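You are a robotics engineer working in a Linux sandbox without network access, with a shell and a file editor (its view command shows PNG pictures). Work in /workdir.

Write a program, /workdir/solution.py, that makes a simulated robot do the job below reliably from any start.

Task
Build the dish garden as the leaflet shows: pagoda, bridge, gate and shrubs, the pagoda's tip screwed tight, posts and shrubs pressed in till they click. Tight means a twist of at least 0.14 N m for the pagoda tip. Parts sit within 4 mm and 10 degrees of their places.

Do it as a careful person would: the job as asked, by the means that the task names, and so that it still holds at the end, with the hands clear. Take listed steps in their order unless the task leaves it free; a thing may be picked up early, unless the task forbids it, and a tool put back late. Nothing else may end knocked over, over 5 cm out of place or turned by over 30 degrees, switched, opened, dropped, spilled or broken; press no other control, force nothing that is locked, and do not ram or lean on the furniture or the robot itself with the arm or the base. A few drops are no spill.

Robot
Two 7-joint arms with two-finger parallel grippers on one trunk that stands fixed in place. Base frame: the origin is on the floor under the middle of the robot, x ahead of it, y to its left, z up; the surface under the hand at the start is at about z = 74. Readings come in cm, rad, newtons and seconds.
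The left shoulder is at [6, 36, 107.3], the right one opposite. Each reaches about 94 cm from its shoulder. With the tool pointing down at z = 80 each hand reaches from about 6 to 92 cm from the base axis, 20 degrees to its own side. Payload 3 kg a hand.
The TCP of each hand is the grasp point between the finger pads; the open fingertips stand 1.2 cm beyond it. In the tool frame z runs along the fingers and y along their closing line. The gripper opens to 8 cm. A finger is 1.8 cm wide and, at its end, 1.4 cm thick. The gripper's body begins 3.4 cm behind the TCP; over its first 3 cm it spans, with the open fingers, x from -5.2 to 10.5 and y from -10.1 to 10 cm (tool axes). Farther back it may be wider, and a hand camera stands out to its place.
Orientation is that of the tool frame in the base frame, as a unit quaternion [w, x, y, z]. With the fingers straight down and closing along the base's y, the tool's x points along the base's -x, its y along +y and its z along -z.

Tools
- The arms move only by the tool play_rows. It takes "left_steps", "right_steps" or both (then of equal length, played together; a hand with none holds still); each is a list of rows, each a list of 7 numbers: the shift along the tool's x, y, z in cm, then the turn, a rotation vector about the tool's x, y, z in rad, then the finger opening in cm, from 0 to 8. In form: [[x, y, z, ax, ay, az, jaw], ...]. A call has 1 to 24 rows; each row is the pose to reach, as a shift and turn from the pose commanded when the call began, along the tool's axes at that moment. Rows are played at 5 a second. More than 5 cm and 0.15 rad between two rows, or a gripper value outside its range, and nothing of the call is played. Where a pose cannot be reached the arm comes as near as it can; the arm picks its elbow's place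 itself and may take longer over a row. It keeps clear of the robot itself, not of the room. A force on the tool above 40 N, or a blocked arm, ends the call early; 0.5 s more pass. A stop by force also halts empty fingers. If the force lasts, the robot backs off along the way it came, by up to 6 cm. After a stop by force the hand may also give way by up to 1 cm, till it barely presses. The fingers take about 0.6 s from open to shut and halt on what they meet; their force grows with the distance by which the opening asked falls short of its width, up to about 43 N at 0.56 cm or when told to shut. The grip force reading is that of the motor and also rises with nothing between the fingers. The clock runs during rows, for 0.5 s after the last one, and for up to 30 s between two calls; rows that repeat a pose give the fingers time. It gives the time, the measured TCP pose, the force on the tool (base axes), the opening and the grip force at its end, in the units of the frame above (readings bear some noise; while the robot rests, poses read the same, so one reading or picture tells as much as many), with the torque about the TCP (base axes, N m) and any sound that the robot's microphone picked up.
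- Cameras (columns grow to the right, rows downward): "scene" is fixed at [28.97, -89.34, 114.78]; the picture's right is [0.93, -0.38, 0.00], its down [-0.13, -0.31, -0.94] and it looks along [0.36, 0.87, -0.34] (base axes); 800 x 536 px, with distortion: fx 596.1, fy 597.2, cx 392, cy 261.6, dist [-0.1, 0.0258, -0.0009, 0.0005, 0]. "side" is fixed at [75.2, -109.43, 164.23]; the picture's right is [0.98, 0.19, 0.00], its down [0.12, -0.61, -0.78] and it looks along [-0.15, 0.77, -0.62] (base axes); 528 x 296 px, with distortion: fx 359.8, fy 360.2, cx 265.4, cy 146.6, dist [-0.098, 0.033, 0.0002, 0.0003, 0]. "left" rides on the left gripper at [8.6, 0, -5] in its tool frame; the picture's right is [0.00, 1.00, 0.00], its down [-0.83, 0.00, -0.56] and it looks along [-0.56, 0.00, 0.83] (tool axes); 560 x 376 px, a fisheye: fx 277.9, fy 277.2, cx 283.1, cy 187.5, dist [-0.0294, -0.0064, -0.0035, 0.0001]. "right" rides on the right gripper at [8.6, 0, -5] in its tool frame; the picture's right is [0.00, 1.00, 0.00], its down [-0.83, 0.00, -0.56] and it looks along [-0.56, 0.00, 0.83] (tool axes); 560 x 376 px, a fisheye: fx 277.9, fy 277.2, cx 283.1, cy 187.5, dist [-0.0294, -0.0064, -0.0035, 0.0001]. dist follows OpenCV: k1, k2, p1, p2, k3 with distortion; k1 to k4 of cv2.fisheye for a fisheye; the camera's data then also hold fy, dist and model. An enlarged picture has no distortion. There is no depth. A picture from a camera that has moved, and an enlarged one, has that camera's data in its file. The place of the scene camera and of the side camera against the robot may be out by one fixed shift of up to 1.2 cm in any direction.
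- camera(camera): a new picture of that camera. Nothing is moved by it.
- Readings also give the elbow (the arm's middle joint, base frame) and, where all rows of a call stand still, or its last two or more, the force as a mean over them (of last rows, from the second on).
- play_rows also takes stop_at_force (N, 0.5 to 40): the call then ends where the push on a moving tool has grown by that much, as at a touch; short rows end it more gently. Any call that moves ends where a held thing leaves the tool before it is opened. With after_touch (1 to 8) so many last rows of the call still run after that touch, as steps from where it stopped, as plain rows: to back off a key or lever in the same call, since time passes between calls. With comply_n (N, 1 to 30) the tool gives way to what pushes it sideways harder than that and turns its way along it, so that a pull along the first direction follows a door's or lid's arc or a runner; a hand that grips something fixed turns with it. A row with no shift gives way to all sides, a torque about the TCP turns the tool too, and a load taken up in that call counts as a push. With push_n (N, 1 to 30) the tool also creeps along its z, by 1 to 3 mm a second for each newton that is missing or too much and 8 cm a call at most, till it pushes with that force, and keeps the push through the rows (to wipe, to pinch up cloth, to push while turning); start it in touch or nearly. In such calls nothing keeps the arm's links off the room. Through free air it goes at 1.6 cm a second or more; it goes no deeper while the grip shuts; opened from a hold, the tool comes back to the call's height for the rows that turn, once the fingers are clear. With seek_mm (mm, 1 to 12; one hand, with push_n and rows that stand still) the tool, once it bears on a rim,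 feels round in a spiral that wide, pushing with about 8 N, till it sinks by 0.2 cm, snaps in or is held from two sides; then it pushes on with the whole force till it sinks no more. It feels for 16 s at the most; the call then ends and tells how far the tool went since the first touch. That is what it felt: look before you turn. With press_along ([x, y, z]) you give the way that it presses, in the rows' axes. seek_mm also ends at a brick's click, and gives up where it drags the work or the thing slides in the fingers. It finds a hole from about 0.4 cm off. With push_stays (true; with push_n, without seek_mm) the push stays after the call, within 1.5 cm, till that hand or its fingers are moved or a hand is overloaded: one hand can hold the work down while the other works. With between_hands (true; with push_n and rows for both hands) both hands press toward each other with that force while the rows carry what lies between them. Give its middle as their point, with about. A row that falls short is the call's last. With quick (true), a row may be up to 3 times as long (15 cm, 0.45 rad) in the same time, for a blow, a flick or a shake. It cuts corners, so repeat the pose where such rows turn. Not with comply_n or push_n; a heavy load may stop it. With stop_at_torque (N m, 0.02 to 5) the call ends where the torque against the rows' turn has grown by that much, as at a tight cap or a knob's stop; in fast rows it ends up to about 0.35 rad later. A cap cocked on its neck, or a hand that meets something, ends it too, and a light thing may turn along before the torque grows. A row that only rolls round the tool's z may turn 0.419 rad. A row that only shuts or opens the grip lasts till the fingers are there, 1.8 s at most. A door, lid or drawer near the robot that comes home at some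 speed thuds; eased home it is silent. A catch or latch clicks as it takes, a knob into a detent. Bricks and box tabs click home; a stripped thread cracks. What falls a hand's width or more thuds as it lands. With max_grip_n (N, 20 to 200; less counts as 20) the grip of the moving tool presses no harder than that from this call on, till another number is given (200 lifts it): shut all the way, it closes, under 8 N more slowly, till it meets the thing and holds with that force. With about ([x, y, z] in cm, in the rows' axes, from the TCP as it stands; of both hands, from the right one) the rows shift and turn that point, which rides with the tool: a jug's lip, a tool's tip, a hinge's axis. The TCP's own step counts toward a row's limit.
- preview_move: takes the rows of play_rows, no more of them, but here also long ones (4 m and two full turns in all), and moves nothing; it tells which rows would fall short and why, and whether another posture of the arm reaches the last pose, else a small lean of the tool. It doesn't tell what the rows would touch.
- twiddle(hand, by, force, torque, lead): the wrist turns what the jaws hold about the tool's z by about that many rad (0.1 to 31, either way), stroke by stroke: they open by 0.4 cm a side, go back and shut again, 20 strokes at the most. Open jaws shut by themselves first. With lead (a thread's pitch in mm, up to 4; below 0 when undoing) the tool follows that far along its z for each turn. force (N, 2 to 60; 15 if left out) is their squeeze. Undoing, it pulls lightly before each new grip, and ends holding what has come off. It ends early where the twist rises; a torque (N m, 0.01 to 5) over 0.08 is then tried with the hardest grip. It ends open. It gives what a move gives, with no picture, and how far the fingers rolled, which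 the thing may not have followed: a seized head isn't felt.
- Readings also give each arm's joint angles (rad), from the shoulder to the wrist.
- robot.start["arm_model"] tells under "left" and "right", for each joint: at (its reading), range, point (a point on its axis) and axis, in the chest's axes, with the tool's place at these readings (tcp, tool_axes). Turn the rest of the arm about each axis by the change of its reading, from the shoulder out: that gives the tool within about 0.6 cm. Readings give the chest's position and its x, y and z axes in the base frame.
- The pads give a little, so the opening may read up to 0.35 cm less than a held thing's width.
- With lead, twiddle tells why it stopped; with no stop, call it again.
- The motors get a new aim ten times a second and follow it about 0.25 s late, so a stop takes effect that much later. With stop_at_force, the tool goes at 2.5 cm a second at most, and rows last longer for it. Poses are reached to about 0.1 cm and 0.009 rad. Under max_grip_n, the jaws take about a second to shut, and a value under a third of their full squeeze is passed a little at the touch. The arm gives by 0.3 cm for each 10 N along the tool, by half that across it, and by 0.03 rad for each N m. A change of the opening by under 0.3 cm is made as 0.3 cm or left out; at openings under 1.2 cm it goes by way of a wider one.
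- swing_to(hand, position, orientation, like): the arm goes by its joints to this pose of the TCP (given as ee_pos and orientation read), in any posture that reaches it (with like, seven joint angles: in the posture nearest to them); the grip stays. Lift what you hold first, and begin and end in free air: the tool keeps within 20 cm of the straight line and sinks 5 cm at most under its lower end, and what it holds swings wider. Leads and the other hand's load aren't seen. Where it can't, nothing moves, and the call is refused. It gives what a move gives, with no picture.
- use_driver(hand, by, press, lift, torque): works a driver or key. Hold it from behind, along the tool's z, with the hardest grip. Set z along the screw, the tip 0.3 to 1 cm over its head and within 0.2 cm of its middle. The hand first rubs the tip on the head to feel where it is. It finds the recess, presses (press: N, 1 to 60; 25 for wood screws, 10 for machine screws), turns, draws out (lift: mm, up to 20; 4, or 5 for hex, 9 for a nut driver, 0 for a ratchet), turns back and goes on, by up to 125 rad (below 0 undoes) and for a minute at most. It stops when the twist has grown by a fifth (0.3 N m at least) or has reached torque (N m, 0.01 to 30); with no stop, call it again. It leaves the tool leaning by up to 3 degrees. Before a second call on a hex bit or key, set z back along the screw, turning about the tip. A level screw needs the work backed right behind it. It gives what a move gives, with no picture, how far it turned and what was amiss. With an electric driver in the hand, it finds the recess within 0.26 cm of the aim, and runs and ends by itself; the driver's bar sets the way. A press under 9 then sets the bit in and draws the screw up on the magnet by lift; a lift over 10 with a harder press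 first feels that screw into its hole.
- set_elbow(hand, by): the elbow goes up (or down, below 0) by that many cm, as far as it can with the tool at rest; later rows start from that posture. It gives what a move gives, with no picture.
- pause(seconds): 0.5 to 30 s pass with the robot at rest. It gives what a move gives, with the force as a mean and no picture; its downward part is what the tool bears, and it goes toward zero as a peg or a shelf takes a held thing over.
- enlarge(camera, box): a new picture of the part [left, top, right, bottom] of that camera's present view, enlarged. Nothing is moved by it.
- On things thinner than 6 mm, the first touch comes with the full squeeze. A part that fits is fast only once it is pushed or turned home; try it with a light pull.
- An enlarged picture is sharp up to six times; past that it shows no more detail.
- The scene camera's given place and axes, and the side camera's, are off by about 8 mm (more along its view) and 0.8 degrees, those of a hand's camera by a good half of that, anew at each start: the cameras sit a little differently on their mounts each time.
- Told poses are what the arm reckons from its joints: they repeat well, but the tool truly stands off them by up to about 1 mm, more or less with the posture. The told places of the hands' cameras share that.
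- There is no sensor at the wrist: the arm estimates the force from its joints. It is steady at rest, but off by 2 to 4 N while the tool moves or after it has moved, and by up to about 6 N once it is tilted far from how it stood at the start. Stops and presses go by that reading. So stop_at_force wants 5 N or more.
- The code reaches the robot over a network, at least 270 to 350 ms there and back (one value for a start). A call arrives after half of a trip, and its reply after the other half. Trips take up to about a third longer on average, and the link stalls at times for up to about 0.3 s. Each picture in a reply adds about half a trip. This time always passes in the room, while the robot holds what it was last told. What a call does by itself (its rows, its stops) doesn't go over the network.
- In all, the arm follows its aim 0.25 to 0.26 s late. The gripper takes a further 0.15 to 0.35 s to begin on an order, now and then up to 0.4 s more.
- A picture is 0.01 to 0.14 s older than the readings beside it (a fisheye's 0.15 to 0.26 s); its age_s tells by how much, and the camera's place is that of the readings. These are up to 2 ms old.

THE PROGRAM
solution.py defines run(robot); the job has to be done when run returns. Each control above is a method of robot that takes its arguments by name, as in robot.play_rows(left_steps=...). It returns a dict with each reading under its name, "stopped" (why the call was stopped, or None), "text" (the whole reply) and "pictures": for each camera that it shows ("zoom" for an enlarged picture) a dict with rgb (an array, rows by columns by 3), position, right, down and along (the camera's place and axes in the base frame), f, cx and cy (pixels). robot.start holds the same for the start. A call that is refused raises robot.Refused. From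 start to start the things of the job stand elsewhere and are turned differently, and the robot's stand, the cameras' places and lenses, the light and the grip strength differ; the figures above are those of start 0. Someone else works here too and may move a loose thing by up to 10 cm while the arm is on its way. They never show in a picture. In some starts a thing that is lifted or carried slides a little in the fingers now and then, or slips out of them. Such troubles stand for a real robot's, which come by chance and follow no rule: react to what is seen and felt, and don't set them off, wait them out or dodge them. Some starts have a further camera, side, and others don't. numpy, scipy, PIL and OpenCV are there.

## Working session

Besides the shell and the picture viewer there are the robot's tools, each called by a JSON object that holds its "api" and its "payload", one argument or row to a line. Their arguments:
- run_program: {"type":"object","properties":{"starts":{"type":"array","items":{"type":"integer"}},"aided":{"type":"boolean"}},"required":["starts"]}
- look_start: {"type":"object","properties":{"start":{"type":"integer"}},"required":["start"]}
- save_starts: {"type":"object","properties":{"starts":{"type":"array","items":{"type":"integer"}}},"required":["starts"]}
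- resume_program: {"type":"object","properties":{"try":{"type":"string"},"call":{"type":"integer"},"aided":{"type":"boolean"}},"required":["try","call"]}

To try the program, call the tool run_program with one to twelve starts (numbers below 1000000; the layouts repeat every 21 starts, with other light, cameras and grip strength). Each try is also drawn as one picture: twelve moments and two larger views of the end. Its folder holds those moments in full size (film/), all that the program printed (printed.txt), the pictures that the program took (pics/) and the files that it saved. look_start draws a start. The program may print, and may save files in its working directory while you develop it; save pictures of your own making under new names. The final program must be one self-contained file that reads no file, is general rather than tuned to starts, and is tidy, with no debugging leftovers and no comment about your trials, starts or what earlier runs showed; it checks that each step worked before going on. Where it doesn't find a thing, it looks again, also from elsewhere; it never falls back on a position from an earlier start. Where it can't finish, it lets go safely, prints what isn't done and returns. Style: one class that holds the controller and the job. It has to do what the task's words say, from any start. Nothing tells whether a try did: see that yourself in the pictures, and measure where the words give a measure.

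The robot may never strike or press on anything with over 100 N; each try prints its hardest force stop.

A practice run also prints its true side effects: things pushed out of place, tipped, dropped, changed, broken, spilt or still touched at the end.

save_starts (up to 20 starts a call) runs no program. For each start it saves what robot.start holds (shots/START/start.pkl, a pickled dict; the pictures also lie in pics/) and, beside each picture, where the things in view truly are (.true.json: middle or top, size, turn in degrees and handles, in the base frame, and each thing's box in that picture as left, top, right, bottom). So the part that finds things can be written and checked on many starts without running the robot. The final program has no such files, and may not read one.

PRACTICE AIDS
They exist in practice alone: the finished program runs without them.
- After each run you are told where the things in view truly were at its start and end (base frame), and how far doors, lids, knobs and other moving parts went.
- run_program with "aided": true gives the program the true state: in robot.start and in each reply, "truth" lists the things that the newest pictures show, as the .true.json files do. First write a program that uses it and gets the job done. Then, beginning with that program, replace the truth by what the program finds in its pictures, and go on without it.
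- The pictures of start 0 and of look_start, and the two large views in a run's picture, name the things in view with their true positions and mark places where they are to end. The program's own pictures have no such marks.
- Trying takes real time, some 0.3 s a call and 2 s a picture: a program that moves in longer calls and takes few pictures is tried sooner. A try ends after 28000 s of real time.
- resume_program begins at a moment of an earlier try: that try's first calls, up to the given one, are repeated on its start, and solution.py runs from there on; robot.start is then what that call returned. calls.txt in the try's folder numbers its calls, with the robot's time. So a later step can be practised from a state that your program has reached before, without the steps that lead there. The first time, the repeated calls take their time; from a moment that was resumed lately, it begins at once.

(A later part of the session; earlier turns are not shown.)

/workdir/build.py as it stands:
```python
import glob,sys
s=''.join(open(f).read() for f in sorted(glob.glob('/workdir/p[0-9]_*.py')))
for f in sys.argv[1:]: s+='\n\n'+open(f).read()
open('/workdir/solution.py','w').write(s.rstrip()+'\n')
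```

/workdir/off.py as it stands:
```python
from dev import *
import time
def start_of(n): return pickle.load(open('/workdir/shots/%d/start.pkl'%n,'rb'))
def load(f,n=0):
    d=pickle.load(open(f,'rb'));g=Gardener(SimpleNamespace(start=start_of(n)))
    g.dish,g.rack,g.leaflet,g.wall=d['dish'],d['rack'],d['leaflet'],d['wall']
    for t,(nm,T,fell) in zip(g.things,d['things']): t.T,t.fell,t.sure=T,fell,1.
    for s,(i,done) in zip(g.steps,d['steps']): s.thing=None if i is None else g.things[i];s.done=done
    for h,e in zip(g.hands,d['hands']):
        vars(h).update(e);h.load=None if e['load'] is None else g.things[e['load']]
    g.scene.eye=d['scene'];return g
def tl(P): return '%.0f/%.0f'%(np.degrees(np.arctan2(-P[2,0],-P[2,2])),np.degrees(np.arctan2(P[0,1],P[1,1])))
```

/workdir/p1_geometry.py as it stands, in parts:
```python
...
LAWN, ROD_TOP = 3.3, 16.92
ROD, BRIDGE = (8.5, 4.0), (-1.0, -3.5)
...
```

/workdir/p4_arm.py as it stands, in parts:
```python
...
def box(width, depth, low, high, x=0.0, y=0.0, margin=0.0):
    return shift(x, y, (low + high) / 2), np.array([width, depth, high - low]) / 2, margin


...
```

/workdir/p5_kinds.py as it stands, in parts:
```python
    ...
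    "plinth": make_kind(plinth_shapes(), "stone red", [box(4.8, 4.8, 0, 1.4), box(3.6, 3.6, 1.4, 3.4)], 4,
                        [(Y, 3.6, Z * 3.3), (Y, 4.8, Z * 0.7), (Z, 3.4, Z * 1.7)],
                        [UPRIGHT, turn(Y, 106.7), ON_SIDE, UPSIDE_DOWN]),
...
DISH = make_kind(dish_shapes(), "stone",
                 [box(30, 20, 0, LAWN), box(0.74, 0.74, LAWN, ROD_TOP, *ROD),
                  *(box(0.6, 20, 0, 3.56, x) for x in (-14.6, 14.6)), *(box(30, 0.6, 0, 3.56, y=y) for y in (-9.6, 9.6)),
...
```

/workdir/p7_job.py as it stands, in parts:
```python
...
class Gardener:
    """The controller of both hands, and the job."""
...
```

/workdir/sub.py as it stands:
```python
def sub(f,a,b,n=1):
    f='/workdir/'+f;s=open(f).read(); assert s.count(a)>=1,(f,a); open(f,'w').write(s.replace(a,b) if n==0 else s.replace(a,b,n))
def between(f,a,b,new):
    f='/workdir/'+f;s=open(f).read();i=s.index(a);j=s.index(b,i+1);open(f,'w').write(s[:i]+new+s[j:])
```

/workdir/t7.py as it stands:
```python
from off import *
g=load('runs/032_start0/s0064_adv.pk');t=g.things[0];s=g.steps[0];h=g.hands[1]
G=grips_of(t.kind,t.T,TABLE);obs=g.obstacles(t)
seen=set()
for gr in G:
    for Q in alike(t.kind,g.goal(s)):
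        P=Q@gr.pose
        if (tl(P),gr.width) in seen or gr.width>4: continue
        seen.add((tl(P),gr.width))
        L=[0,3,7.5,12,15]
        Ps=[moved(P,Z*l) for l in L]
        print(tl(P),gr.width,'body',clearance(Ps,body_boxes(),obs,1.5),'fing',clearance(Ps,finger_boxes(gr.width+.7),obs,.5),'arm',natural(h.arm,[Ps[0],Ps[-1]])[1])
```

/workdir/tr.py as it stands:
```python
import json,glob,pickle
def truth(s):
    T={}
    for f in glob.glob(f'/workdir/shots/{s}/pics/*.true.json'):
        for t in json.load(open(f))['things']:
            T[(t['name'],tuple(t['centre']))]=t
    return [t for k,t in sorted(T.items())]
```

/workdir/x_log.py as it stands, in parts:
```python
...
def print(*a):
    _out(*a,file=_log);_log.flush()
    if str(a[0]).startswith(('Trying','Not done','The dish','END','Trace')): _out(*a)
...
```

```bash
cd /workdir && ls runs/032_start0/s*.pk | head -3; sed -i 's/s0064_adv/s0064_parts/' t7.py; python3 t7.py
```

```text
runs/032_start0/s0033_adv.pk
runs/032_start0/s0064_parts.pk
runs/032_start0/s0072_adv.pk
0/-89 3.6 body [-1.32  -0.701  0.58   1.5    1.5  ] fing [0.5 0.5 0.5 0.5 0.5] arm [0. 0.]
0/-179 3.6 body [-1.32  -0.701  0.58   1.5    1.5  ] fing [0.5 0.5 0.5 0.5 0.5] arm [0. 0.]
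0/91 3.6 body [-1.32  -0.701  0.58   1.5    1.5  ] fing [0.5 0.5 0.5 0.5 0.5] arm [0.901 0.901]
0/1 3.6 body [-1.32  -0.701  0.58   1.5    1.5  ] fing [0.5 0.5 0.5 0.5 0.5] arm [0. 0.]
15/-89 3.6 body [-0.701 -0.7    0.581  1.5    1.5  ] fing [0.5 0.5 0.5 0.5 0.5] arm [0.029 0.033]
15/-179 3.6 body [-0.702 -0.701  0.58   1.5    1.5  ] fing [0.5 0.5 0.5 0.5 0.5] arm [0.002 0.003]
15/91 3.6 body [-0.702 -0.701  0.58   1.5    1.5  ] fing [0.5 0.5 0.5 0.5 0.5] arm [inf inf]
15/1 3.6 body [-0.703 -0.701  0.581  1.5    1.5  ] fing [0.5 0.5 0.5 0.5 0.5] arm [0.14  0.008]
-15/-89 3.6 body [-0.702 -0.701  0.58   1.5    1.5  ] fing [0.5 0.5 0.5 0.5 0.5] arm [0.019 0.021]
-15/-179 3.6 body [-0.703 -0.701  0.58   1.5    1.5  ] fing [0.5 0.5 0.5 0.5 0.5] arm [0.138 0.008]
-15/91 3.6 body [-0.702 -0.701  0.58   1.5    1.5  ] fing [0.5 0.5 0.5 0.5 0.5] arm [0.029 0.141]
-15/1 3.6 body [-0.703 -0.701  0.58   1.5    1.5  ] fing [0.5 0.5 0.5 0.5 0.5] arm [0.002 0.003]
28/-89 3.6 body [-0.502 -0.501  0.737  1.5    1.5  ] fing [0.5 0.5 0.5 0.5 0.5] arm [0.114 0.129]
28/-179 3.6 body [-0.503 -0.502  0.736  1.5    1.5  ] fing [0.5 0.5 0.5 0.5 0.5] arm [inf inf]
28/91 3.6 body [-0.504 -0.502  0.736  1.5    1.5  ] fing [0.5 0.5 0.5 0.5 0.5] arm [inf inf]
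28/1 3.6 body [-0.504 -0.503  0.737  1.5    1.5  ] fing [0.5 0.5 0.5 0.5 0.5] arm [1.237 0.525]
-28/-89 3.6 body [-0.503 -0.502  0.736  1.5    1.5  ] fing [0.5 0.5 0.5 0.5 0.5] arm [0.054 0.062]
-28/-179 3.6 body [-0.504 -0.502  0.737  1.5    1.5  ] fing [0.5 0.5 0.5 0.5 0.5] arm [1.236 0.522]
-28/91 3.6 body [-0.504 -0.502  0.737  1.5    1.5  ] fing [0.5 0.5 0.5 0.5 0.5] arm [0.114 0.129]
-28/1 3.6 body [-0.504 -0.503  0.736  1.5    1.5  ] fing [0.5 0.5 0.5 0.5 0.5] arm [inf inf]
37/-89 3.6 body [-0.301 -0.3    0.926  1.5    1.5  ] fing [0.5 0.5 0.5 0.5 0.5] arm [0.209 0.238]
37/-179 3.6 body [-1.451 -0.301  0.925  1.5    1.5  ] fing [0.5 0.5 0.5 0.5 0.5] arm [inf inf]
37/91 3.6 body [-0.302 -0.301  0.925  1.5    1.5  ] fing [0.5 0.5 0.5 0.5 0.5] arm [inf inf]
37/1 3.6 body [-0.302 -0.301  0.926  1.5    1.5  ] fing [0.5 0.5 0.5 0.5 0.5] arm [1.319 1.975]
-42/-89 3.6 body [0.016 0.401 1.056 1.5   1.5  ] fing [0.5 0.5 0.5 0.5 0.5] arm [0.097 0.117]
-42/-179 3.6 body [0.016 0.401 1.057 1.5   1.5  ] fing [0.5 0.5 0.5 0.5 0.5] arm [1.917 2.612]
-42/91 3.6 body [0.016 0.401 1.057 1.5   1.5  ] fing [0.5 0.5 0.5 0.5 0.5] arm [0.27 0.31]
-42/1 3.6 body [0.016 0.401 1.056 1.5   1.5  ] fing [0.5 0.5 0.5 0.5 0.5] arm [inf inf]
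-48/-89 3.6 body [0.016 0.823 1.237 1.5   1.5  ] fing [0.5 0.5 0.5 0.5 0.5] arm [0.144 0.143]
-48/-179 3.6 body [0.016 0.823 1.238 1.5   1.5  ] fing [0.5 0.5 0.5 0.5 0.5] arm [3.648 2.001]
-48/91 3.6 body [0.016 0.823 1.238 1.5   1.5  ] fing [0.5 0.5 0.5 0.5 0.5] arm [0.349 0.404]
-48/1 3.6 body [-1.732 -0.237  1.237  1.5    1.5  ] fing [0.5 0.5 0.5 0.5 0.5] arm [inf inf]
-53/-89 3.6 body [0.07  1.16  1.406 1.5   1.5  ] fing [0.5 0.5 0.5 0.5 0.5] arm [0.544 0.266]
-53/-179 3.6 body [0.07  1.161 1.408 1.5   1.5  ] fing [0.5 0.5 0.5 0.5 0.5] arm [5.215 2.194]
-53/91 3.6 body [0.07  1.161 1.408 1.5   1.5  ] fing [0.5 0.5 0.5 0.5 0.5] arm [0.414 0.486]
-53/1 3.6 body [-3.771 -2.276 -0.033  1.5    1.5  ] fing [0.5 0.5 0.5 0.5 0.5] arm [inf inf]
-0/91 3.6 body [-1.32  -0.701  0.58   1.5    1.5  ] fing [0.5 0.5 0.5 0.5 0.5] arm [0.9 0.9]
-0/1 3.6 body [-1.32  -0.701  0.58   1.5    1.5  ] fing [0.5 0.5 0.5 0.5 0.5] arm [0. 0.]
-0/-89 3.6 body [-1.32  -0.701  0.58   1.5    1.5  ] fing [0.5 0.5 0.5 0.5 0.5] arm [0. 0.]
-0/-179 3.6 body [-1.32  -0.701  0.58   1.5    1.5  ] fing [0.5 0.5 0.5 0.5 0.5] arm [0. 0.]
```

```bash
cd /workdir; grep -n "plinth\|tilt" x_g.py | head -20
```

```text
7:        def lying(c,yaw,tilt,h):
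8:            T=flat(*c,yaw)@turn(Y,tilt); return T@shift(z=-h)
9:        L=[('plinth',flat(64.4,-32.6,74,146)),('large roof',flat(90.1,-35.1,74,176)),('large storey',flat(75.7,-33.7,74,-83)),('medium roof',flat(45,-28.3,74,-12)),('small storey',flat(40.7,-6.8,74,-167)),('small roof',flat(69,-45.3,74,-165)),
147:            if 'shrub' in t.name: t.T=flat(*e['centre'],e['yaw']-90)@turn(Y,e['tilt'])@shift(z=-1.9)
```

```bash
cd /workdir && grep -ln "42" x_*.py old/* 2>/dev/null | head; grep -n "\-42\|42)" x_*.py runs/02*/solution.py 2>/dev/null | grep -v "p4_\|def \|0.42" | cut -c1-260 | sort -u -t: -k3 | head -12
```

```text
x_a.py
x_const.py
x_g.py
x_kin.py
old/p2_shapes.py
old/p5_kinds.py
old/x_a.py
old/x_const.py
old/x_g.py
old/x_kin.py
x_a.py:13:        G=tool_at(T[:3,3]+Z*gz,spin,-42)
x_a.py:24:        goal=min(goals,key=lambda A:twist(A@inv(g),tool_at((0,0,0),gspin,-42)))
x_kin.py:19:    for a in [((45,-30,85),0,0),((45,-30,85),170,0),((75,-45,85),-80,0),((92,-40,85),-5,30),((88,-45,85),30,25),((60,-30,95),90,0),((74,-10,100),180,-42),((74,-10,100),90,-42),((52,-5,95),90,45),((55,-25,85),-90,-45),((55,-25,85),90,30),((55,-30,10
runs/020_start0/solution.py:629:TILTS = (0, 15, -15, 28, -28, 37, -42, -48, -53)
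```

```bash
cd /workdir && cat x_a.py | cut -c1-220; grep -n "CH\|def .*pick\|def .*place\|42" x_g.py | cut -c1-220 | head
```

```text
def run(robot):
    c=Core(robot);R=c.right;L=c.left
    dishm=model(dish_shapes(),0.25);D=flat(68.55,-2.35,74,-91)
    parts=[('plinth',plinth_shapes(),flat(64.4,-32.6,74,146),3.2,3.6,3.3,146-360+180+90+90,90),
           ('lroof',roof_shapes(5.8,3.6,2.1),flat(90.1,-35.1,74,176),1.55,5.8,6.7,176,179),
           ('lstorey',storey_shapes(3.1,0,1.8),flat(75.7,-33.7,74,-83),1.7,3.1,8.8,187,179),
           ('mroof',roof_shapes(4.7,2.8,1.9),flat(45,-28.3,74,-12),1.55,4.7,10.6,78,89),
           ('sstorey',storey_shapes(2.3,0,1.6),flat(40.7,-6.8,74,-167),1.6,2.3,12.5,13,89),
           ('sroof',roof_shapes(3.6,2.0,1.7),flat(69,-45.3,74,-165),1.55,3.6,14.1,105,89)]
    parts[0]=parts[0][:6]+(146,89)
    for name,sh,T,gz,w,seat,spin,gspin in parts[3:]:
        m=model(sh,0.1);jaw=min(8,w+1.6)
        G=tool_at(T[:3,3]+Z*gz,spin,-42)
        c.go(R,moved(R.T,Z*max(0,90-R.T[2,3])));c.go(R,moved(G,Z*14),jaw);c.go(R,moved(G,Z*5))
        v=c.zoom(R,carry(T,m.middle),w,name+'_a');T2,s=fit([v],m,T,(1,1,.001,.001,.001,10),0.5)
        print(name,'fit',T2[:3,3],yaw_of(T2),s)
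        G=T2@inv(T)@G;c.go(R,moved(G,Z*1));c.go(R,G,step=0.3,stop_at_force=8);c.say(R,'down %s'%(R.T[:3,3]-G[:3,3]))
        c.grip(R,0,max_grip_n=25);g=inv(R.T)@T2
        c.scene(T[:3,3]+Z*4,12,name+'_s0')
        c.up(R,3);c.say(R,'lift')
        v=c.zoom(R,carry(R.T@g,m.middle),w,name+'_b');P,s=fit([v],m,R.T@g,(.3,.3,.1,5,5,5),0.3);g2=inv(R.T)@P;print('inhand',(inv(g)@g2)[:3,3],np.degrees(rotvec_of(inv(g)@g2)),s);g=g2
        c.go(R,moved(R.T,Z*(95+gz-R.T[2,3])))
        goals=[D@flat(*ROD,ROD_TOP+0.7,90*k) for k in range(4)]
        goal=min(goals,key=lambda A:twist(A@inv(g),tool_at((0,0,0),gspin,-42)))
        c.go(R,moved(goal@inv(g),Z*2));c.go(R,goal@inv(g),dwell=2);print('err',(R.T@g)[:3,3]-goal[:3,3])
        for k in range(2):
            c.go(R,goal@inv(g),dwell=2);print('err',(R.T@g)[:3,3]-goal[:3,3])
        v=c.zoom(R,carry(R.T@g,m.middle),w,name+'_c');P,s=fit([v],m,R.T@g,(.3,.3,.1,5,5,5),0.3);g2=inv(R.T)@P;print('inhand',(inv(g)@g2)[:3,3],np.degrees(rotvec_of(inv(g)@g2)),s)
        c.scene(goal[:3,3],12,name+'_s1')
        c.go(R,moved(R.T,-Z*3),step=0.15,stop_at_force=6);c.say(R,'thread')
        rest=(R.T@g)[2,3]-74-seat-(0.5 if name=='plinth' else 0.1)
        c.go(R,moved(R.T,-Z*rest),step=0.4,stop_at_force=6);c.say(R,'lowered')
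        c.scene(R.T[:3,3]+Z*4,12,name+'_s2')
        c.grip(R,jaw)
        c.zoom(R,carry(R.T@g,m.middle),w,name+'_d')
        c.go(R,R.T@shift(z=-4));c.go(R,moved(R.T,Z*(98-R.T[2,3])))
    c.scene(goal[:3,3]-Z*7,12,'end')
16:        out+=boxes_at(self.leaflet@LEAFLET_FACE,[box(42.2,30.2,-.3,0,y=15.1,margin=.7)])+boxes_at(self.leaflet,[box(300,10,0,80,y=24)])
83:    def pick(self,hand,thing,g,tag,force=25,spread=(1,1,.001,.001,.001,10),spread2=(.05,.05,.02,1,1,1)):
```

```bash
cd /workdir && python3 - <<'E'
from sub import *
sub('p5_kinds.py','[(Y, 3.6, Z * 3.3), (Y, 4.8','[(Y, 3.6, Z * 3.5), (Y, 4.8')
sub('p5_kinds.py','box(0.74, 0.74, LAWN, ROD_TOP, *ROD),','box(0.74, 0.74, LAWN, 15.34, *ROD), box(0.5, 0.5, 15, ROD_TOP, *ROD),')
E
python3 t7.py | grep "^-4\|^-5"; cat > t8.py <<'E'
# offline planner check on all layouts, from the saved truth
from off import *
import tr
def setup(n):
    g=Gardener(SimpleNamespace(start=start_of(n)));return g
print(tr.truth(0))
E
python3 t8.py | cut -c1-1800; sed -n 140,156p x_g.py | cut -c1-240
```

```text
-42/-89 3.6 body [0.222 0.401 1.285 1.5   1.5  ] fing [0.5 0.5 0.5 0.5 0.5] arm [0.098 0.117]
-42/-179 3.6 body [0.222 0.401 1.286 1.5   1.5  ] fing [0.5 0.5 0.5 0.5 0.5] arm [1.896 2.645]
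-42/91 3.6 body [0.222 0.401 1.286 1.5   1.5  ] fing [0.5 0.5 0.5 0.5 0.5] arm [0.271 0.309]
-42/1 3.6 body [0.222 0.401 1.285 1.5   1.5  ] fing [0.5 0.5 0.5 0.5 0.5] arm [inf inf]
-48/-89 3.6 body [0.222 0.823 1.46  1.5   1.5  ] fing [0.5 0.5 0.5 0.5 0.5] arm [0.137 0.144]
-48/-179 3.6 body [0.222 0.823 1.461 1.5   1.5  ] fing [0.5 0.5 0.5 0.5 0.5] arm [3.62  2.053]
-48/91 3.6 body [0.222 0.823 1.461 1.5   1.5  ] fing [0.5 0.5 0.5 0.5 0.5] arm [0.35  0.404]
-48/1 3.6 body [-1.632 -0.137  1.46   1.5    1.5  ] fing [0.5 0.5 0.5 0.5 0.5] arm [inf inf]
-53/-89 3.6 body [0.285 1.16  1.5   1.5   1.5  ] fing [0.5 0.5 0.5 0.5 0.5] arm [0.528 0.27 ]
-53/-179 3.6 body [0.285 1.161 1.5   1.5   1.5  ] fing [0.5 0.5 0.5 0.5 0.5] arm [5.187 2.136]
-53/91 3.6 body [0.285 1.161 1.5   1.5   1.5  ] fing [0.5 0.5 0.5 0.5 0.5] arm [0.416 0.486]
-53/1 3.6 body [-3.671 -2.176  0.066  1.5    1.5  ] fing [0.5 0.5 0.5 0.5 0.5] arm [inf inf]
[{'name': 'bridge deck', 'centre': [47.7, -20.8, 75.2], 'size': [10.0, 5.0, 2.4], 'yaw': 177.0, 'tilt': 0, 'foot_top_z': [74.0, 76.4], 'box': [-1, -12, 71, 85]}, {'name': 'bridge railing', 'centre': [66.0, 28.2, 78.0], 'size': [7.8, 0.5, 4.0], 'yaw': -97.0, 'tilt': 0, 'foot_top_z': [76.0, 80.0], 'box': [302, 112, 370, 132]}, {'name': 'bridge railing', 'centre': [67.4, 39.1, 78.0], 'size': [7.8, 0.5, 4.0], 'yaw': -97.0, 'tilt': 0, 'foot_top_z': [76.0, 80.0], 'box': [387, 125, 443, 146]}, {'name': 'garden dish', 'centre': [68.6, -2.3, 82.4], 'size': [30.0, 20.0, 16.9], 'yaw': -91.0, 'tilt': 0, 'foot_top_z': [74.0, 90.9], 'box': [32, 56, 224, 236]}, {'name': 'gate lintel', 'centre': [49.7, -0.1, 74.7], 'size': [2.0, 10.4, 1.4], 'yaw': 164.0, 'tilt': 0, 'foot_top_z': [74.0, 75.4], 'box': [76, -17, 160, 42]}, {'name': 'gate post', 'centre': [59.5, 32.5, 79.2], 'size':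 [1.5, 1.5, 8.9], 'yaw': 83.0, 'tilt': 0, 'foot_top_z': [74.8, 83.7], 'box': [363, 61, 396, 87]}, {'name': 'gate post', 'centre': [60.3, 38.5, 79.2], 'size': [1.5, 1.5, 8.9], 'yaw': 83.0, 'tilt': 0, 'foot_top_z': [74.8, 83.7], 'box': [407, 73, 444, 101]}, {'name': 'green shrub', 'centre': [90.1, 25.0, 75.9], 'size': [4.0, 3.8, 6.2], 'yaw': 106.0, 'tilt': 90, 'foot_top_z': [74.0, 77.8], 'box': [291, 236, 314, 264]}, {'name': 'large roof', 'centre': [90.1, -35.1, 75.0], 'size': [5.8, 5.8, 2.1], 'yaw': 176.0, 'tilt': 0, 'foot_top_z': [74.0, 76.1], 'box': [39, 216, 57, 238]}, {'name': 'large storey', 'centre': [75.7, -33.7, 74.9], 'size': [3.1, 3.1, 1.8], 'yaw': -83.0, 'tilt': 0, 'foot_top_z': [74.0, 75.8], 'box': [22, 170, 38, 188]}, {'name': 'medium roof', 'centre': [45.0, -28.3, 74.9], 'size': [4.7, 4.7, 1.9], 'yaw': -12.0, 'tilt': 0, 'foot_top_z': [74.0, 75.9], 'box': [7, 17, 31, 57]}, {'name': 'pagoda plinth', 
        print('==',step.name,len(O),'options',round(time.time()-t0,2),[(round(c,2),h.name,round(angle(g[:3,2],-Z))) for c,h,g,Q in O[:3]])
        c,h,g,Q=O[0];self.g0=g
        try: self.pick(h,t,g,tag,**k)
        except Setback:
            self.up(h,10);r=self.robot.camera(camera='scene')
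            e=min((e for e in r['truth'] if t.name.split()[-1] in e['name']),key=lambda e:np.linalg.norm(e['centre']-t.T[:3,3]))
            print('refound',e);t.T=flat(*e['centre'][:2],74,e['yaw']+90*(t.name=='lintel'))
            if 'shrub' in t.name: t.T=flat(*e['centre'],e['yaw']-90)@turn(Y,e['tilt'])@shift(z=-1.9)
            return self.take(step,tag,t,allow,**k)
        return h,t,Q
    def lower(self,h,d,step,F,tag):
        z=h.T[2,3];self.go(h,moved(h.T,-Z*d),step=step,stop_at_force=F,dwell=2);self.say(h,'%s %.2f/%.2f'%(tag,z-h.T[2,3],d))
    def over(self,h,Q,step,tag,gapz=.5):
        self.bring(h,Q,step.entry);self.inhand(h,tag+'_c')
        Q=min(alike(h.load.kind,Q),key=lambda A:twist(A,h.T@h.grasp))
        if h.load.kind.round: Q=pose(Q[:3,3])@pose(-(h.T@h.grasp)[:3,3])@h.T@h.grasp;Q=Q@swing(Z,inv(Q)[:3,2])
        self.settle(h,moved(Q@inv(h.grasp),Z*(step.entry+gapz)));self.zoom(h,Q[:3,3]+Z*step.entry,h.load.kind.radius+2,tag+'_e',{'T':h.T@h.grasp,'kind':h.load.name});self.scene(Q[:3,3]+Z*(step.entry+1),6,tag+'_s1')
```

```bash
cd /workdir && grep -v "ident" runs/032_start1/log.txt | cut -c1-200 | grep -B3 -A6 "Trying\|LAG\|UNW" | head -60; python3 build.py x_log.py
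```

```text
    held #90 0.99 w 3.56 d(tool) [ 0.02  0.07 -0.04] [ 0.09 -0.12 -0.1 ]
   plan 22.00 right w3.6 -0/180 rest -0/-60 [ 77.08 -33.    77.26] 0.1s
      #91 r [ 77.09 -33.01  81.26] F [ 0.7 -0.9  0.8] w 2.58 | the held thing left the tool; the commanded pose | 
Trying again: the right hand did not get to its place.
   plan 22.00 right w2.6 -0/-60 rest -0/-60 [ 77.08 -33.    77.26] 0.1s
      #92 r [ 77.16 -32.99  78.69] F [-0.3 -0.7  1.2] w 0.0 | the force on the tool changed by as much as was  | 
Trying again: the plinth slipped out of the fingers.
  find_parts #97 []
== #97 t213 plinth plan 22.00 right w3.6 -0/29 rest -0/-30 [ 77.  -33.   77.3] 0.9s
    confirm #100 plinth 0.98 d [0.03 0.04 0.01] 0.0
    held #105 0.98 w 3.56 d(tool) [ 0.04  0.09 -0.04] [ 0.06 -0.15 -0.04]
   plan 22.00 right w3.6 -0/29 rest -0/-0 [ 77.06 -33.1   77.24] 0.1s
      #108 r [ 77.06 -33.09  77.9 ] F [ 1.  -1.1  1.9] w 3.54 | the force on the tool changed by as much as was  | 
--
      #143 r [ 77.11 -32.81  81.4 ] F [ 0.8 -1.8  1.1] w 2.72 | the held thing left the tool; the commanded pose | 
    held #144 0.42 w 2.72 d(tool) [0. 0. 0.] [0. 0. 0.]
   plan 22.00 right w2.7 0/-0 rest -0/90 [ 77.   -32.99  77.3 ] 0.2s
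Trying again: the plinth slipped out of the fingers.
  find_parts #150 []
== #150 t337 plinth plan 22.00 right w3.6 -0/5 rest -0/-90 [ 77.  -33.   77.3] 0.9s
    confirm #153 plinth 0.98 d [0.01 0.11 0.  ] 0.1
    held #158 0.97 w 3.56 d(tool) [ 0.02  0.1  -0.03] [-0.    0.01  0.06]
   plan 22.00 right w3.6 -0/5 rest -0/30 [ 76.95 -33.09  77.25] 0.2s
      #161 r [ 77.   -33.06  77.3 ] F [ 0.2 -1.   2. ] w 3.56 | the force on the tool changed by as much as was  | 
```

{"api": "run_program", "payload": {
  "starts": [0,1,4],
  "aided": true
}}

```text
start 0: the program ran to its end; ended at 248 s after 103 calls; force stops 0; side effects: none; picture: runs/033_start0/film.png
truly, at the start (base frame, cm): garden dish middle [68.6, -2.3, 82.4], turned -91.0 degrees; pagoda plinth middle [64.4, -32.6, 75.7], turned 146.0 degrees; large roof middle [90.1, -35.1, 75.0], turned 176.0 degrees; large storey middle [75.7, -33.7, 74.9], turned -83.0 degrees; medium roof middle [45.0, -28.3, 74.9], turned -12.0 degrees; small storey middle [40.7, -6.8, 74.8], turned -167.0 degrees; small roof middle [69.0, -45.3, 74.8], turned -165.0 degrees; bridge railing middle [67.4, 39.1, 78.0], turned -97.0 degrees; bridge railing middle [66.0, 28.2, 78.0], turned -97.0 degrees; bridge deck middle [47.7, -20.8, 75.2], turned 177.0 degrees; gate lintel middle [49.7, -0.1, 74.7], turned 164.0 degrees; pagoda tip middle [72.2, -23.3, 75.1], turned 1.0 degrees; gate post middle [60.3, 38.5, 79.2], turned 83.0 degrees; gate post middle [59.5, 32.5, 79.2], turned 83.0 degrees; green shrub middle [90.1, 25.0, 75.9], turned 106.0 degrees; red shrub middle [56.6, 41.1, 76.3], turned -148.0 degrees
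truly, at the end (base frame, cm): garden dish middle [68.6, -2.3, 82.4], turned -91.0 degrees; pagoda plinth middle [72.5, -10.9, 78.9], turned -91.0 degrees; large roof middle [90.1, -35.1, 75.0], turned 176.0 degrees; large storey middle [75.7, -33.7, 74.9], turned -83.0 degrees; medium roof middle [45.0, -28.3, 74.9], turned -12.0 degrees; small storey middle [40.7, -6.8, 74.8], turned -167.0 degrees; small roof middle [69.0, -45.3, 74.8], turned -165.0 degrees; bridge railing middle [67.4, 39.1, 78.0], turned -97.0 degrees; bridge railing middle [66.0, 28.2, 78.0], turned -97.0 degrees; bridge deck middle [47.7, -20.8, 75.2], turned 177.0 degrees; gate lintel middle [49.7, -0.1, 74.7], turned 164.0 degrees; pagoda tip middle [72.2, -23.3, 75.1], turned 1.0 degrees; gate post middle [60.3, 38.5, 79.2], turned 83.0 degrees; gate post middle [59.5, 32.5, 79.2], turned 83.0 degrees; green shrub middle [90.1, 25.0, 75.9], turned 106.0 degrees; red shrub middle [56.6, 41.1, 76.3], turned -148.0 degrees
Trying again: the large roof can't be reached.
Trying again: the large roof can't be reached.
Trying again: the large roof can't be reached.
Trying again: the large roof can't be reached.
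Trying again: the large roof can't be reached.
Trying again: the large roof can't be reached.
Trying again: the large roof can't be reached.
Trying again: the large roof can't be reached.
Trying again: the large roof can't be reached.
Trying again: the large roof can't be reached.
Trying again: the large roof can't be reached.
Trying again: the large roof can't be reached.
Trying again: the large roof can't be reached.
Trying again: the large roof can't be reached.
Trying again: the large roof can't be reached.
Trying again: the large roof can't be reached.
Trying again: the large roof can't be reached.
Trying again: the large roof can't be reached.
Trying again: the large roof can't be reached.
Trying again: the large roof can't be reached.
Trying again: the large roof can't be reached.
Trying again: the large roof can't be reached.
Trying again: the large roof can't be reached.
Trying again: the large roof can't be reached.
Not done: large roof, large storey, medium roof, small storey, small roof, tip, deck, railing, railing, red shrub, green shrub, green shrub, post, post, lintel
END t 248.1 calls 103 real 282

start 1: the program ran to its end; ended at 831 s after 342 calls; force stops 0; side effects: garden plinth is still touched; picture: runs/033_start1/film.png
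truly, at the start (base frame, cm): garden dish middle [69.0, -2.8, 82.4], turned -89.0 degrees; pagoda plinth middle [78.0, -35.0, 75.7], turned -6.0 degrees; large roof middle [68.3, -28.0, 75.0], turned 139.0 degrees; large storey middle [77.9, -43.6, 74.9], turned 61.0 degrees; medium roof middle [60.0, -53.1, 74.9], turned -151.0 degrees; small storey middle [65.4, -41.1, 74.8], turned 113.0 degrees; small roof middle [82.7, -54.6, 74.8], turned 101.0 degrees; bridge railing middle [74.5, 33.0, 78.0], turned -90.0 degrees; bridge railing middle [74.5, 22.0, 78.0], turned -90.0 degrees; bridge deck middle [47.0, -22.8, 75.2], turned -139.0 degrees; gate lintel middle [49.0, 4.8, 74.7], turned -50.0 degrees; pagoda tip middle [44.2, -4.3, 75.1], turned 42.0 degrees; gate post middle [67.5, 31.5, 79.2], turned 90.0 degrees; gate post middle [67.5, 25.5, 79.2], turned 90.0 degrees; green shrub middle [86.3, 45.5, 75.9], turned -161.0 degrees; red shrub middle [54.3, 20.5, 75.9], turned -49.0 degrees
truly, at the end (base frame, cm): garden dish middle [68.7, -3.0, 82.4], turned -90.0 degrees; pagoda plinth middle [38.8, -38.9, 114.9], turned 140.0 degrees; large roof middle [68.3, -28.0, 75.0], turned 139.0 degrees; large storey middle [77.9, -43.6, 74.9], turned 61.0 degrees; medium roof middle [60.0, -53.1, 74.9], turned -151.0 degrees; small storey middle [65.4, -41.1, 74.8], turned 113.0 degrees; small roof middle [82.7, -54.6, 74.8], turned 101.0 degrees; bridge railing middle [74.5, 33.0, 78.0], turned -90.0 degrees; bridge railing middle [74.5, 22.0, 78.0], turned -90.0 degrees; bridge deck middle [47.0, -22.8, 75.2], turned -139.0 degrees; gate lintel middle [49.0, 4.8, 74.7], turned -50.0 degrees; pagoda tip middle [44.2, -4.3, 75.1], turned 42.0 degrees; gate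 post middle [67.5, 31.5, 79.2], turned 90.0 degrees; gate post middle [67.5, 25.5, 79.2], turned 90.0 degrees; green shrub middle [86.3, 45.5, 75.9], turned -161.0 degrees; red shrub middle [54.3, 20.5, 75.9], turned -49.0 degrees
Trying again: the plinth does not go in.
Trying again: the plinth does not go in.
Trying again: the plinth does not go in.
Not done: plinth, large roof, large storey, medium roof, small storey, small roof, tip, deck, railing, railing, red shrub, green shrub, green shrub, post, post, lintel
END t 830.5 calls 342 real 1140

start 4: the program ran to its end; ended at 2280 s after 796 calls; force stops 0; side effects: none; picture: runs/033_start4/film.png
truly, at the start (base frame, cm): garden dish middle [68.5, 3.6, 82.4], turned -83.0 degrees; pagoda plinth middle [52.6, -37.5, 75.7], turned -32.0 degrees; large roof middle [78.6, -25.3, 75.0], turned 115.0 degrees; large storey middle [51.8, -23.1, 74.9], turned -42.0 degrees; medium roof middle [67.8, -29.5, 74.9], turned -96.0 degrees; small storey middle [57.6, -20.9, 74.8], turned 0.0 degrees; small roof middle [72.3, -37.7, 74.8], turned 148.0 degrees; bridge railing middle [71.9, 41.1, 78.0], turned -81.0 degrees; bridge railing middle [73.5, 30.2, 78.0], turned -81.0 degrees; bridge deck middle [49.3, -9.1, 75.2], turned -83.0 degrees; gate lintel middle [42.7, 3.5, 74.7], turned 3.0 degrees; pagoda tip middle [91.0, -26.9, 75.1], turned -90.0 degrees; gate post middle [65.2, 38.6, 79.2], turned 99.0 degrees; gate post middle [66.1, 32.6, 79.2], turned 99.0 degrees; green shrub middle [48.5, 23.2, 75.9], turned 165.0 degrees; red shrub middle [94.3, 29.2, 75.9], turned -16.0 degrees
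truly, at the end (base frame, cm): garden dish middle [68.4, 3.5, 82.4], turned -84.0 degrees; pagoda plinth middle [73.3, -4.6, 78.9], turned -84.0 degrees; large roof middle [73.4, -4.6, 81.6], turned 7.0 degrees; large storey middle [73.3, -4.6, 83.6], turned -174.0 degrees; medium roof middle [67.8, -29.5, 74.9], turned -96.0 degrees; small storey middle [57.6, -20.9, 74.8], turned 0.0 degrees; small roof middle [72.3, -37.7, 74.8], turned 148.0 degrees; bridge railing middle [71.9, 41.1, 78.0], turned -81.0 degrees; bridge railing middle [73.5, 30.2, 78.0], turned -81.0 degrees; bridge deck middle [49.3, -9.1, 75.2], turned -83.0 degrees; gate lintel middle [42.7, 3.5, 74.7], turned 3.0 degrees; pagoda tip middle [91.0, -26.9, 75.1], turned -90.0 degrees; gate post middle [65.2, 38.6, 79.2], turned 99.0 degrees; gate post middle [66.1, 32.6, 79.2], turned 99.0 degrees; green shrub middle [48.5, 23.2, 75.9], turned 165.0 degrees; red shrub middle [94.3, 29.2, 75.9], turned -16.0 degrees
Trying again: the large storey was not caught.
Trying again: the large storey does not sit in its place.
Trying again: the large storey can't be found.
Trying again: the large storey can't be found.
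Trying again: the large storey can't be found.
Trying again: the large storey can't be found.
Trying again: the large storey can't be found.
Trying again: the large storey can't be found.
Trying again: the large storey can't be found.
Trying again: the large storey can't be found.
Trying again: the large storey can't be found.
Trying again: the large storey can't be found.
Trying again: the large storey can't be found.
Trying again: the large storey can't be found.
Trying again: the large storey can't be found.
Trying again: the large storey can't be found.
Trying again: the large storey can't be found.
Trying again: the large storey can't be found.
Trying again: the large storey can't be found.
Trying again: the large storey can't be found.
Trying again: the large storey can't be found.
Trying again: the large storey can't be found.
Not done: large storey, medium roof, small storey, small roof, tip, deck, railing, railing, red shrub, green shrub, green shrub, post, post, lintel
END t 2279.4 calls 796 real 2471
```

```bash
cd /workdir && grep -v "ident" runs/033_start0/log.txt | cut -c1-200 | sed -n 8,26p; echo; grep -v "ident" runs/033_start1/log.txt | cut -c1-200 | sed -n 8,44p
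```

```text
== #65 t136 plinth plan 1.21 right w3.6 -42/34 seat -42/-89  0.2s
    confirm #68 plinth 0.95 d [0.   0.09 0.01] 0.3
    held #73 0.99 w 3.56 d(tool) [ 0.1   0.   -0.05] [-0.01 -0.02  0.03]
   plan 3.17 right w3.6 -42/34 rest -42/-0 [ 62.06 -33.    77.4 ] 1.6s
      #76 r [ 62.13 -32.97  77.51] F [-0.6  0.8  2.2] w 3.56 | the force on the tool changed by as much as was  | 
== #79 t172 plinth plan 1.17 right w3.6 -42/-0 seat -42/-89  0.2s
    confirm #81 plinth 0.94 d [-0.01 -0.    0.01] 0.0
    held #86 0.99 w 3.56 d(tool) [ 0.07  0.05 -0.02] [0.03 0.4  0.  ]
   plan 1.00 right w3.6 -42/-0 seat -42/-89  0.1s
    reg r 1.00 [ 0.05 -0.01  0.06] | s 0.98 [ 0.03  0.08 -0.03] | l 0.99 [-0.06 -0.03  0.06]
    held #91 0.98 w 3.56 d(tool) [-0.04  0.04  0.02] [-0.01 -0.08  0.05] r 1.00 s 0.96 l 0.00
      #97 r [ 72.46 -10.88  81.02] F [0.  0.1 1.9] w 3.56 | the force on the tool changed by as much as was  | 
    lower left 0.26 [0.03 0.01]
    reg r 0.98 [0.04 0.02 0.01] | s 0.96 [ 0.02  0.08 -0.02] | l 0.99 [-0.08 -0.02  0.07]
    check #102 1.00 like 0.68 [-0.03  0.05 -0.04] [ 0.1  -0.08  0.02]
== #102 t216 large roof plan inf 1.1s
Trying again: the large roof can't be reached.
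== #102 t216 large roof plan inf 1.0s
Trying again: the large roof can't be reached.

== #69 t156 plinth plan 1.36 right w3.6 -42/96 seat -42/-91  0.2s
    confirm #72 plinth 0.94 d [0.03 0.07 0.01] 0.1
    held #77 1.00 w 3.56 d(tool) [ 0.09  0.08 -0.05] [-0.12  0.28  0.06]
   plan 3.17 right w3.6 -42/96 rest -42/0 [ 56.02 -33.08  77.42] 1.3s
      #81 r [ 56.09 -33.04  77.5 ] F [-0.1 -0.9  1.5] w 3.56 | the force on the tool changed by as much as was  | 
== #84 t198 plinth plan 1.17 right w3.6 -42/0 seat -42/-91  0.2s
    confirm #86 plinth 0.97 d [-0.02 -0.    0.  ] 0.1
    held #91 0.99 w 3.56 d(tool) [ 0.05  0.1  -0.05] [0.06 0.01 0.  ]
   plan 3.17 right w3.6 -42/0 rest -42/-0 [ 56.   -33.11  77.4 ] 1.5s
      #93 r [ 56.06 -33.07  77.48] F [ 2.  -0.4  2.1] w 3.56 | the force on the tool changed by as much as was  | 
== #96 t222 plinth plan 1.17 right w3.6 -42/0 seat -42/-91  0.2s
    confirm #98 plinth 0.96 d [ 0.01 -0.01  0.  ] 0.0
    held #103 0.99 w 3.56 d(tool) [ 0.05  0.09 -0.04] [-0.02 -0.13  0.05]
   plan 0.97 right w3.6 -42/0 seat -42/-91  0.1s
    reg r 0.99 [ 0.02 -0.14 -0.01] | s 0.92 [-0.   -0.   -0.01] | l 0.99 [-0.07 -0.01  0.09]
    held #108 0.87 w 3.56 d(tool) [ 0.07  0.02 -0.2 ] [-0.05 -0.92  0.01] r 0.99 s 0.82 l 0.00
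      #113 r [ 73.15 -11.23  92.74] F [-0.2  1.   1.3] w 3.56 | the force on the tool changed by as much as was  | 
    lower left 12.14 [-0.03  0.01]
      LAG #114 right [ 73.15 -11.29  84.69] 8.05 0.1 [ 0.44  1.1   0.16  0.96 -0.77  1.57 -0.84]
    seek left 4.09 [-0.03 -0.05]
    reg r 1.00 [-0.   -0.12 -0.01] | s 0.90 [-0.01  0.   -0.01] | l 0.99 [-0.07 -0.    0.09]
    held #118 0.81 w 3.56 d(tool) [-0.02 -0.04 -0.05] [ 0.04 -0.31 -0.04] r 0.98 s 0.75 l 0.00
      #121 r [ 73.13 -11.27  91.03] F [-0.5  0.3  1.4] w 3.56 | the force on the tool changed by as much as was  | 
    lower left 10.45 [-0.01 -0.  ]
      LAG #122 right [ 73.15 -11.3   83.  ] 8.03 0.4 [ 0.45  1.13  0.13  0.95 -0.76  1.55 -0.83]
    seek left 2.42 [ 0.01 -0.03]
    reg r 0.99 [ 0.   -0.16  0.  ] | s 0.90 [-0.    0.   -0.01] | l 0.99 [-0.07  0.    0.09]
    held #126 0.90 w 3.56 d(tool) [ 0.2  -0.04 -0.17] [0.04 0.86 0.01] r 0.93 s 0.96 l 0.00
      #132 r [ 73.07 -11.3   87.32] F [-0.3 -1.1  0.4] w 3.56 | the force on the tool changed by as much as was  | 
    lower left 7.01 [-0.03 -0.02]
      LAG #133 right [ 73.07 -11.37  81.02] 6.30 0.7 [ 0.47  1.17  0.09  0.92 -0.72  1.52 -0.83]
    seek left 0.71 [-0.03 -0.09]
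      LAG #134 right [ 73.23 -12.09  94.56] 0.83 0.6 [ 0.47  0.95  0.09  0.98 -0.7   1.66 -0.93]
    reg r 1.00 [-0.05 -0.17 -0.02] | s 0.92 [-0.04 -0.01 -0.02] | l 0.99 [-0.14 -0.05  0.09]
    held #137 0.93 w 3.56 d(tool) [-0.13 -0.06 -0.11] [ 0.09 -2.97 -0.01] r 0.86 s 0.96 l 0.00
    reg r 1.00 [-0.07 -0.16  0.02] | s 0.91 [-0.04 -0.01 -0.03] | l 0.99 [-0.14 -0.02  0.09]
    held #144 0.87 w 3.56 d(tool) [-0.01 -0.01 -0.03] [ 0.05 -1.03  0.02] r 0.92 s 0.86 l 0.00
```

```bash
cd /workdir && grep -v "ident" runs/033_start4/log.txt | cut -c1-180 | sed -n 8,75p
```

```text
== #70 t154 plinth plan 1.32 right w3.6 -42/32 seat -42/83  0.2s
    confirm #73 plinth 0.95 d [-0.03  0.06  0.01] 0.1
    held #78 1.00 w 3.55 d(tool) [ 0.06 -0.02 -0.08] [ 0.05 -0.13 -0.01]
   plan 3.29 right w3.5 -42/32 rest -42/0 [ 44.04 -35.98  77.41] 1.3s
      #81 r [ 44.05 -35.97  77.54] F [ 1.7 -0.1  0.5] w 3.55 | the force on the tool changed by as much as was  | 
== #84 t189 plinth plan 1.29 right w3.6 -42/0 seat -42/83  0.2s
    confirm #86 plinth 0.97 d [-0.02 -0.01  0.01] 0.1
    held #91 0.99 w 3.55 d(tool) [ 0.1  -0.02 -0.09] [ 0.08 -0.09 -0.05]
   plan 3.29 right w3.5 -42/0 rest -42/-30 [ 37.98 -17.99  77.39] 1.5s
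      #94 r [ 38.   -18.02  77.54] F [0.7 0.  0.7] w 3.55 | the force on the tool changed by as much as was  | 
== #97 t216 plinth plan 1.29 right w3.6 -42/-30 seat -42/83  0.3s
    confirm #99 plinth 0.96 d [-0.02  0.    0.01] 0.0
    held #104 0.99 w 3.55 d(tool) [ 0.11 -0.01 -0.1 ] [ 0.03  0.2  -0.  ]
   plan 3.29 right w3.5 -42/-30 rest -42/-30 [ 38.01 -17.98  77.39] 1.4s
      #106 r [ 38.04 -18.02  77.55] F [ 2.1  0.8 -0.4] w 3.55 | the force on the tool changed by as much as was  | 
== #109 t240 plinth plan 1.29 right w3.6 -42/-30 seat -42/83  0.3s
    confirm #111 plinth 0.97 d [0.04 0.01 0.  ] 0.1
    held #116 0.99 w 3.59 d(tool) [ 0.14 -0.01 -0.08] [0.03 0.48 0.  ]
   plan 3.29 right w3.6 -42/-30 rest -42/-30 [ 38.08 -17.94  77.36] 1.4s
      #118 r [ 38.13 -17.88  77.51] F [ 1.2  0.9 -1.1] w 3.59 | the force on the tool changed by as much as was  | 
== #121 t264 plinth plan 1.29 right w3.6 -42/-29 seat -42/83  0.3s
    confirm #123 plinth 0.96 d [-0.02  0.01  0.  ] 0.1
    held #128 0.99 w 3.55 d(tool) [ 0.11 -0.01 -0.1 ] [0.01 0.   0.01]
   plan 1.12 right w3.5 -42/-29 seat -42/83  0.1s
    reg r 0.98 [-0.11 -0.06  0.02] | s 0.91 [-0.    0.02 -0.01] | l 0.99 [0.01 0.07 0.02]
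    held #133 1.00 w 3.55 d(tool) [0.02 0.14 0.04] [ 0.04 -0.12 -0.03] r 1.00 s 0.00 l 0.00
      #135 r [73.49 -4.45 92.08] F [ 2.7  0.5 -0.4] w 3.55 | the force on the tool changed by as much as was  | 
    lower left 11.34 [0.06 0.04]
      LAG #136 right [73.46 -4.42 84.21] 7.87 0.2 [0.13 0.89 0.24 1.43 0.75 0.86 1.22]
    seek left 3.47 [0.03 0.07]
    reg r 0.99 [-0.13 -0.07 -0.  ] | s 0.92 [-0.    0.02 -0.01] | l 0.99 [0.01 0.04 0.  ]
    held #140 1.00 w 3.55 d(tool) [ 0.04 -0.02  0.01] [ 0.04  0.27 -0.03] r 1.00 s 0.00 l 0.00
      #146 r [73.46 -4.46 91.25] F [ 3.9  2.6 -0.2] w 3.55 | the force on the tool changed by as much as was  | 
    lower left 10.53 [0.01 0.05]
      LAG #147 right [73.46 -4.41 83.29] 7.96 0.0 [0.14 0.91 0.24 1.43 0.74 0.85 1.21]
    seek left 2.57 [0.01 0.1 ]
    reg r 0.98 [-0.13 -0.04  0.  ] | s 0.91 [-0.01  0.02 -0.01] | l 0.99 [0.   0.06 0.02]
    held #151 1.00 w 3.55 d(tool) [-0.04  0.02 -0.03] [ 0.02 -0.05 -0.02] r 1.00 s 0.00 l 0.00
      #157 r [73.46 -4.44 87.83] F [ 0.5 -0.6 -0.1] w 3.55 | the force on the tool changed by as much as was  | 
    lower left 7.11 [0.04 0.02]
      LAG #158 right [73.31 -4.59 80.7 ] 7.13 1.9 [0.12 0.95 0.27 1.43 0.78 0.8  1.14]
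    seek left -0.02 [-0.11 -0.13]
    reg r 0.97 [-0.21 -0.13  0.06] | s 0.90 [-0.13 -0.   -0.05] | l 0.94 [-0.14 -0.07  0.  ]
    check #163 0.99 like 0.66 [ 0.05 -0.05 -0.03] [ 0.01 -0.16 -0.12]
== #163 t389 large roof plan 3.92 right w5.8 -15/-25 rest -15/0 [ 44.   -36.    75.49] 2.0s
    confirm #166 large roof 0.92 d [-0.12  0.02  0.  ] 0.1
    held #171 0.93 w 5.73 d(tool) [ 0.03 -0.02 -0.05] [ 0.01  0.25 -0.04]
   plan 3.59 right w5.7 -15/-26 rest -15/-0 [ 44.05 -35.98  75.5 ] 1.1s
      #174 r [ 44.06 -35.95  75.55] F [1.  0.9 0.6] w 5.73 | the force on the tool changed by as much as was  | 
  find_parts #185 []
== #185 t442 large roof plan 1.34 right w5.8 -42/-0 seat -42/83  0.1s
    confirm #188 large roof 0.86 d [0.02 0.08 0.01] 0.1
    held #193 0.94 w 5.73 d(tool) [ 0.09  0.01 -0.08] [ 0.03 -0.09  0.  ]
   plan 0.93 right w5.7 -42/-0 seat -42/83  0.1s
    reg r 0.99 [-0.21 -0.15  0.  ] | s 0.90 [-0.1  -0.02 -0.06] | l 0.99 [-0.16 -0.05  0.05]
    held #198 0.92 w 5.73 d(tool) [0.11 0.2  0.06] [ 0.03 -0.09 -0.02] r 0.93 s 0.00 l 0.00
      #201 r [73.38 -4.51 90.71] F [1.6 0.2 0.7] w 5.73 | the force on the tool changed by as much as was  | 
    lower left 8.57 [0.01 0.03]
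      LAG #202 right [73.38 -4.54 82.67] 8.04 0.0 [0.2  0.91 0.16 1.41 0.83 0.88 1.17]
    seek left 0.53 [0.01 0.  ]
    reg r 0.99 [-0.22 -0.13 -0.  ] | s 0.90 [-0.1  -0.02 -0.06] | l 0.99 [-0.15 -0.05  0.04]
    held #206 0.93 w 5.73 d(tool) [0.   0.01 0.02] [ 0.02  0.17 -0.03] r 0.93 s 0.00 l 0.00
    lower left -0.02 [ 0.04 -0.01]
    reg r 0.94 [-0.2  -0.15 -0.01] | s 0.89 [-0.14 -0.02 -0.03] | l 0.97 [-0.13 -0.07  0.02]
    check #218 0.92 like 0.47 [ 0.03  0.04 -0.04] [0.08 0.14 0.26]
== #218 t524 large storey plan 1.51 right w3.1 -42/42 seat -42/83  0.2s
    confirm #220 large storey 1.00 d [-0.1   0.08  0.01] 0.2
Trying again: the large storey was not caught.
```

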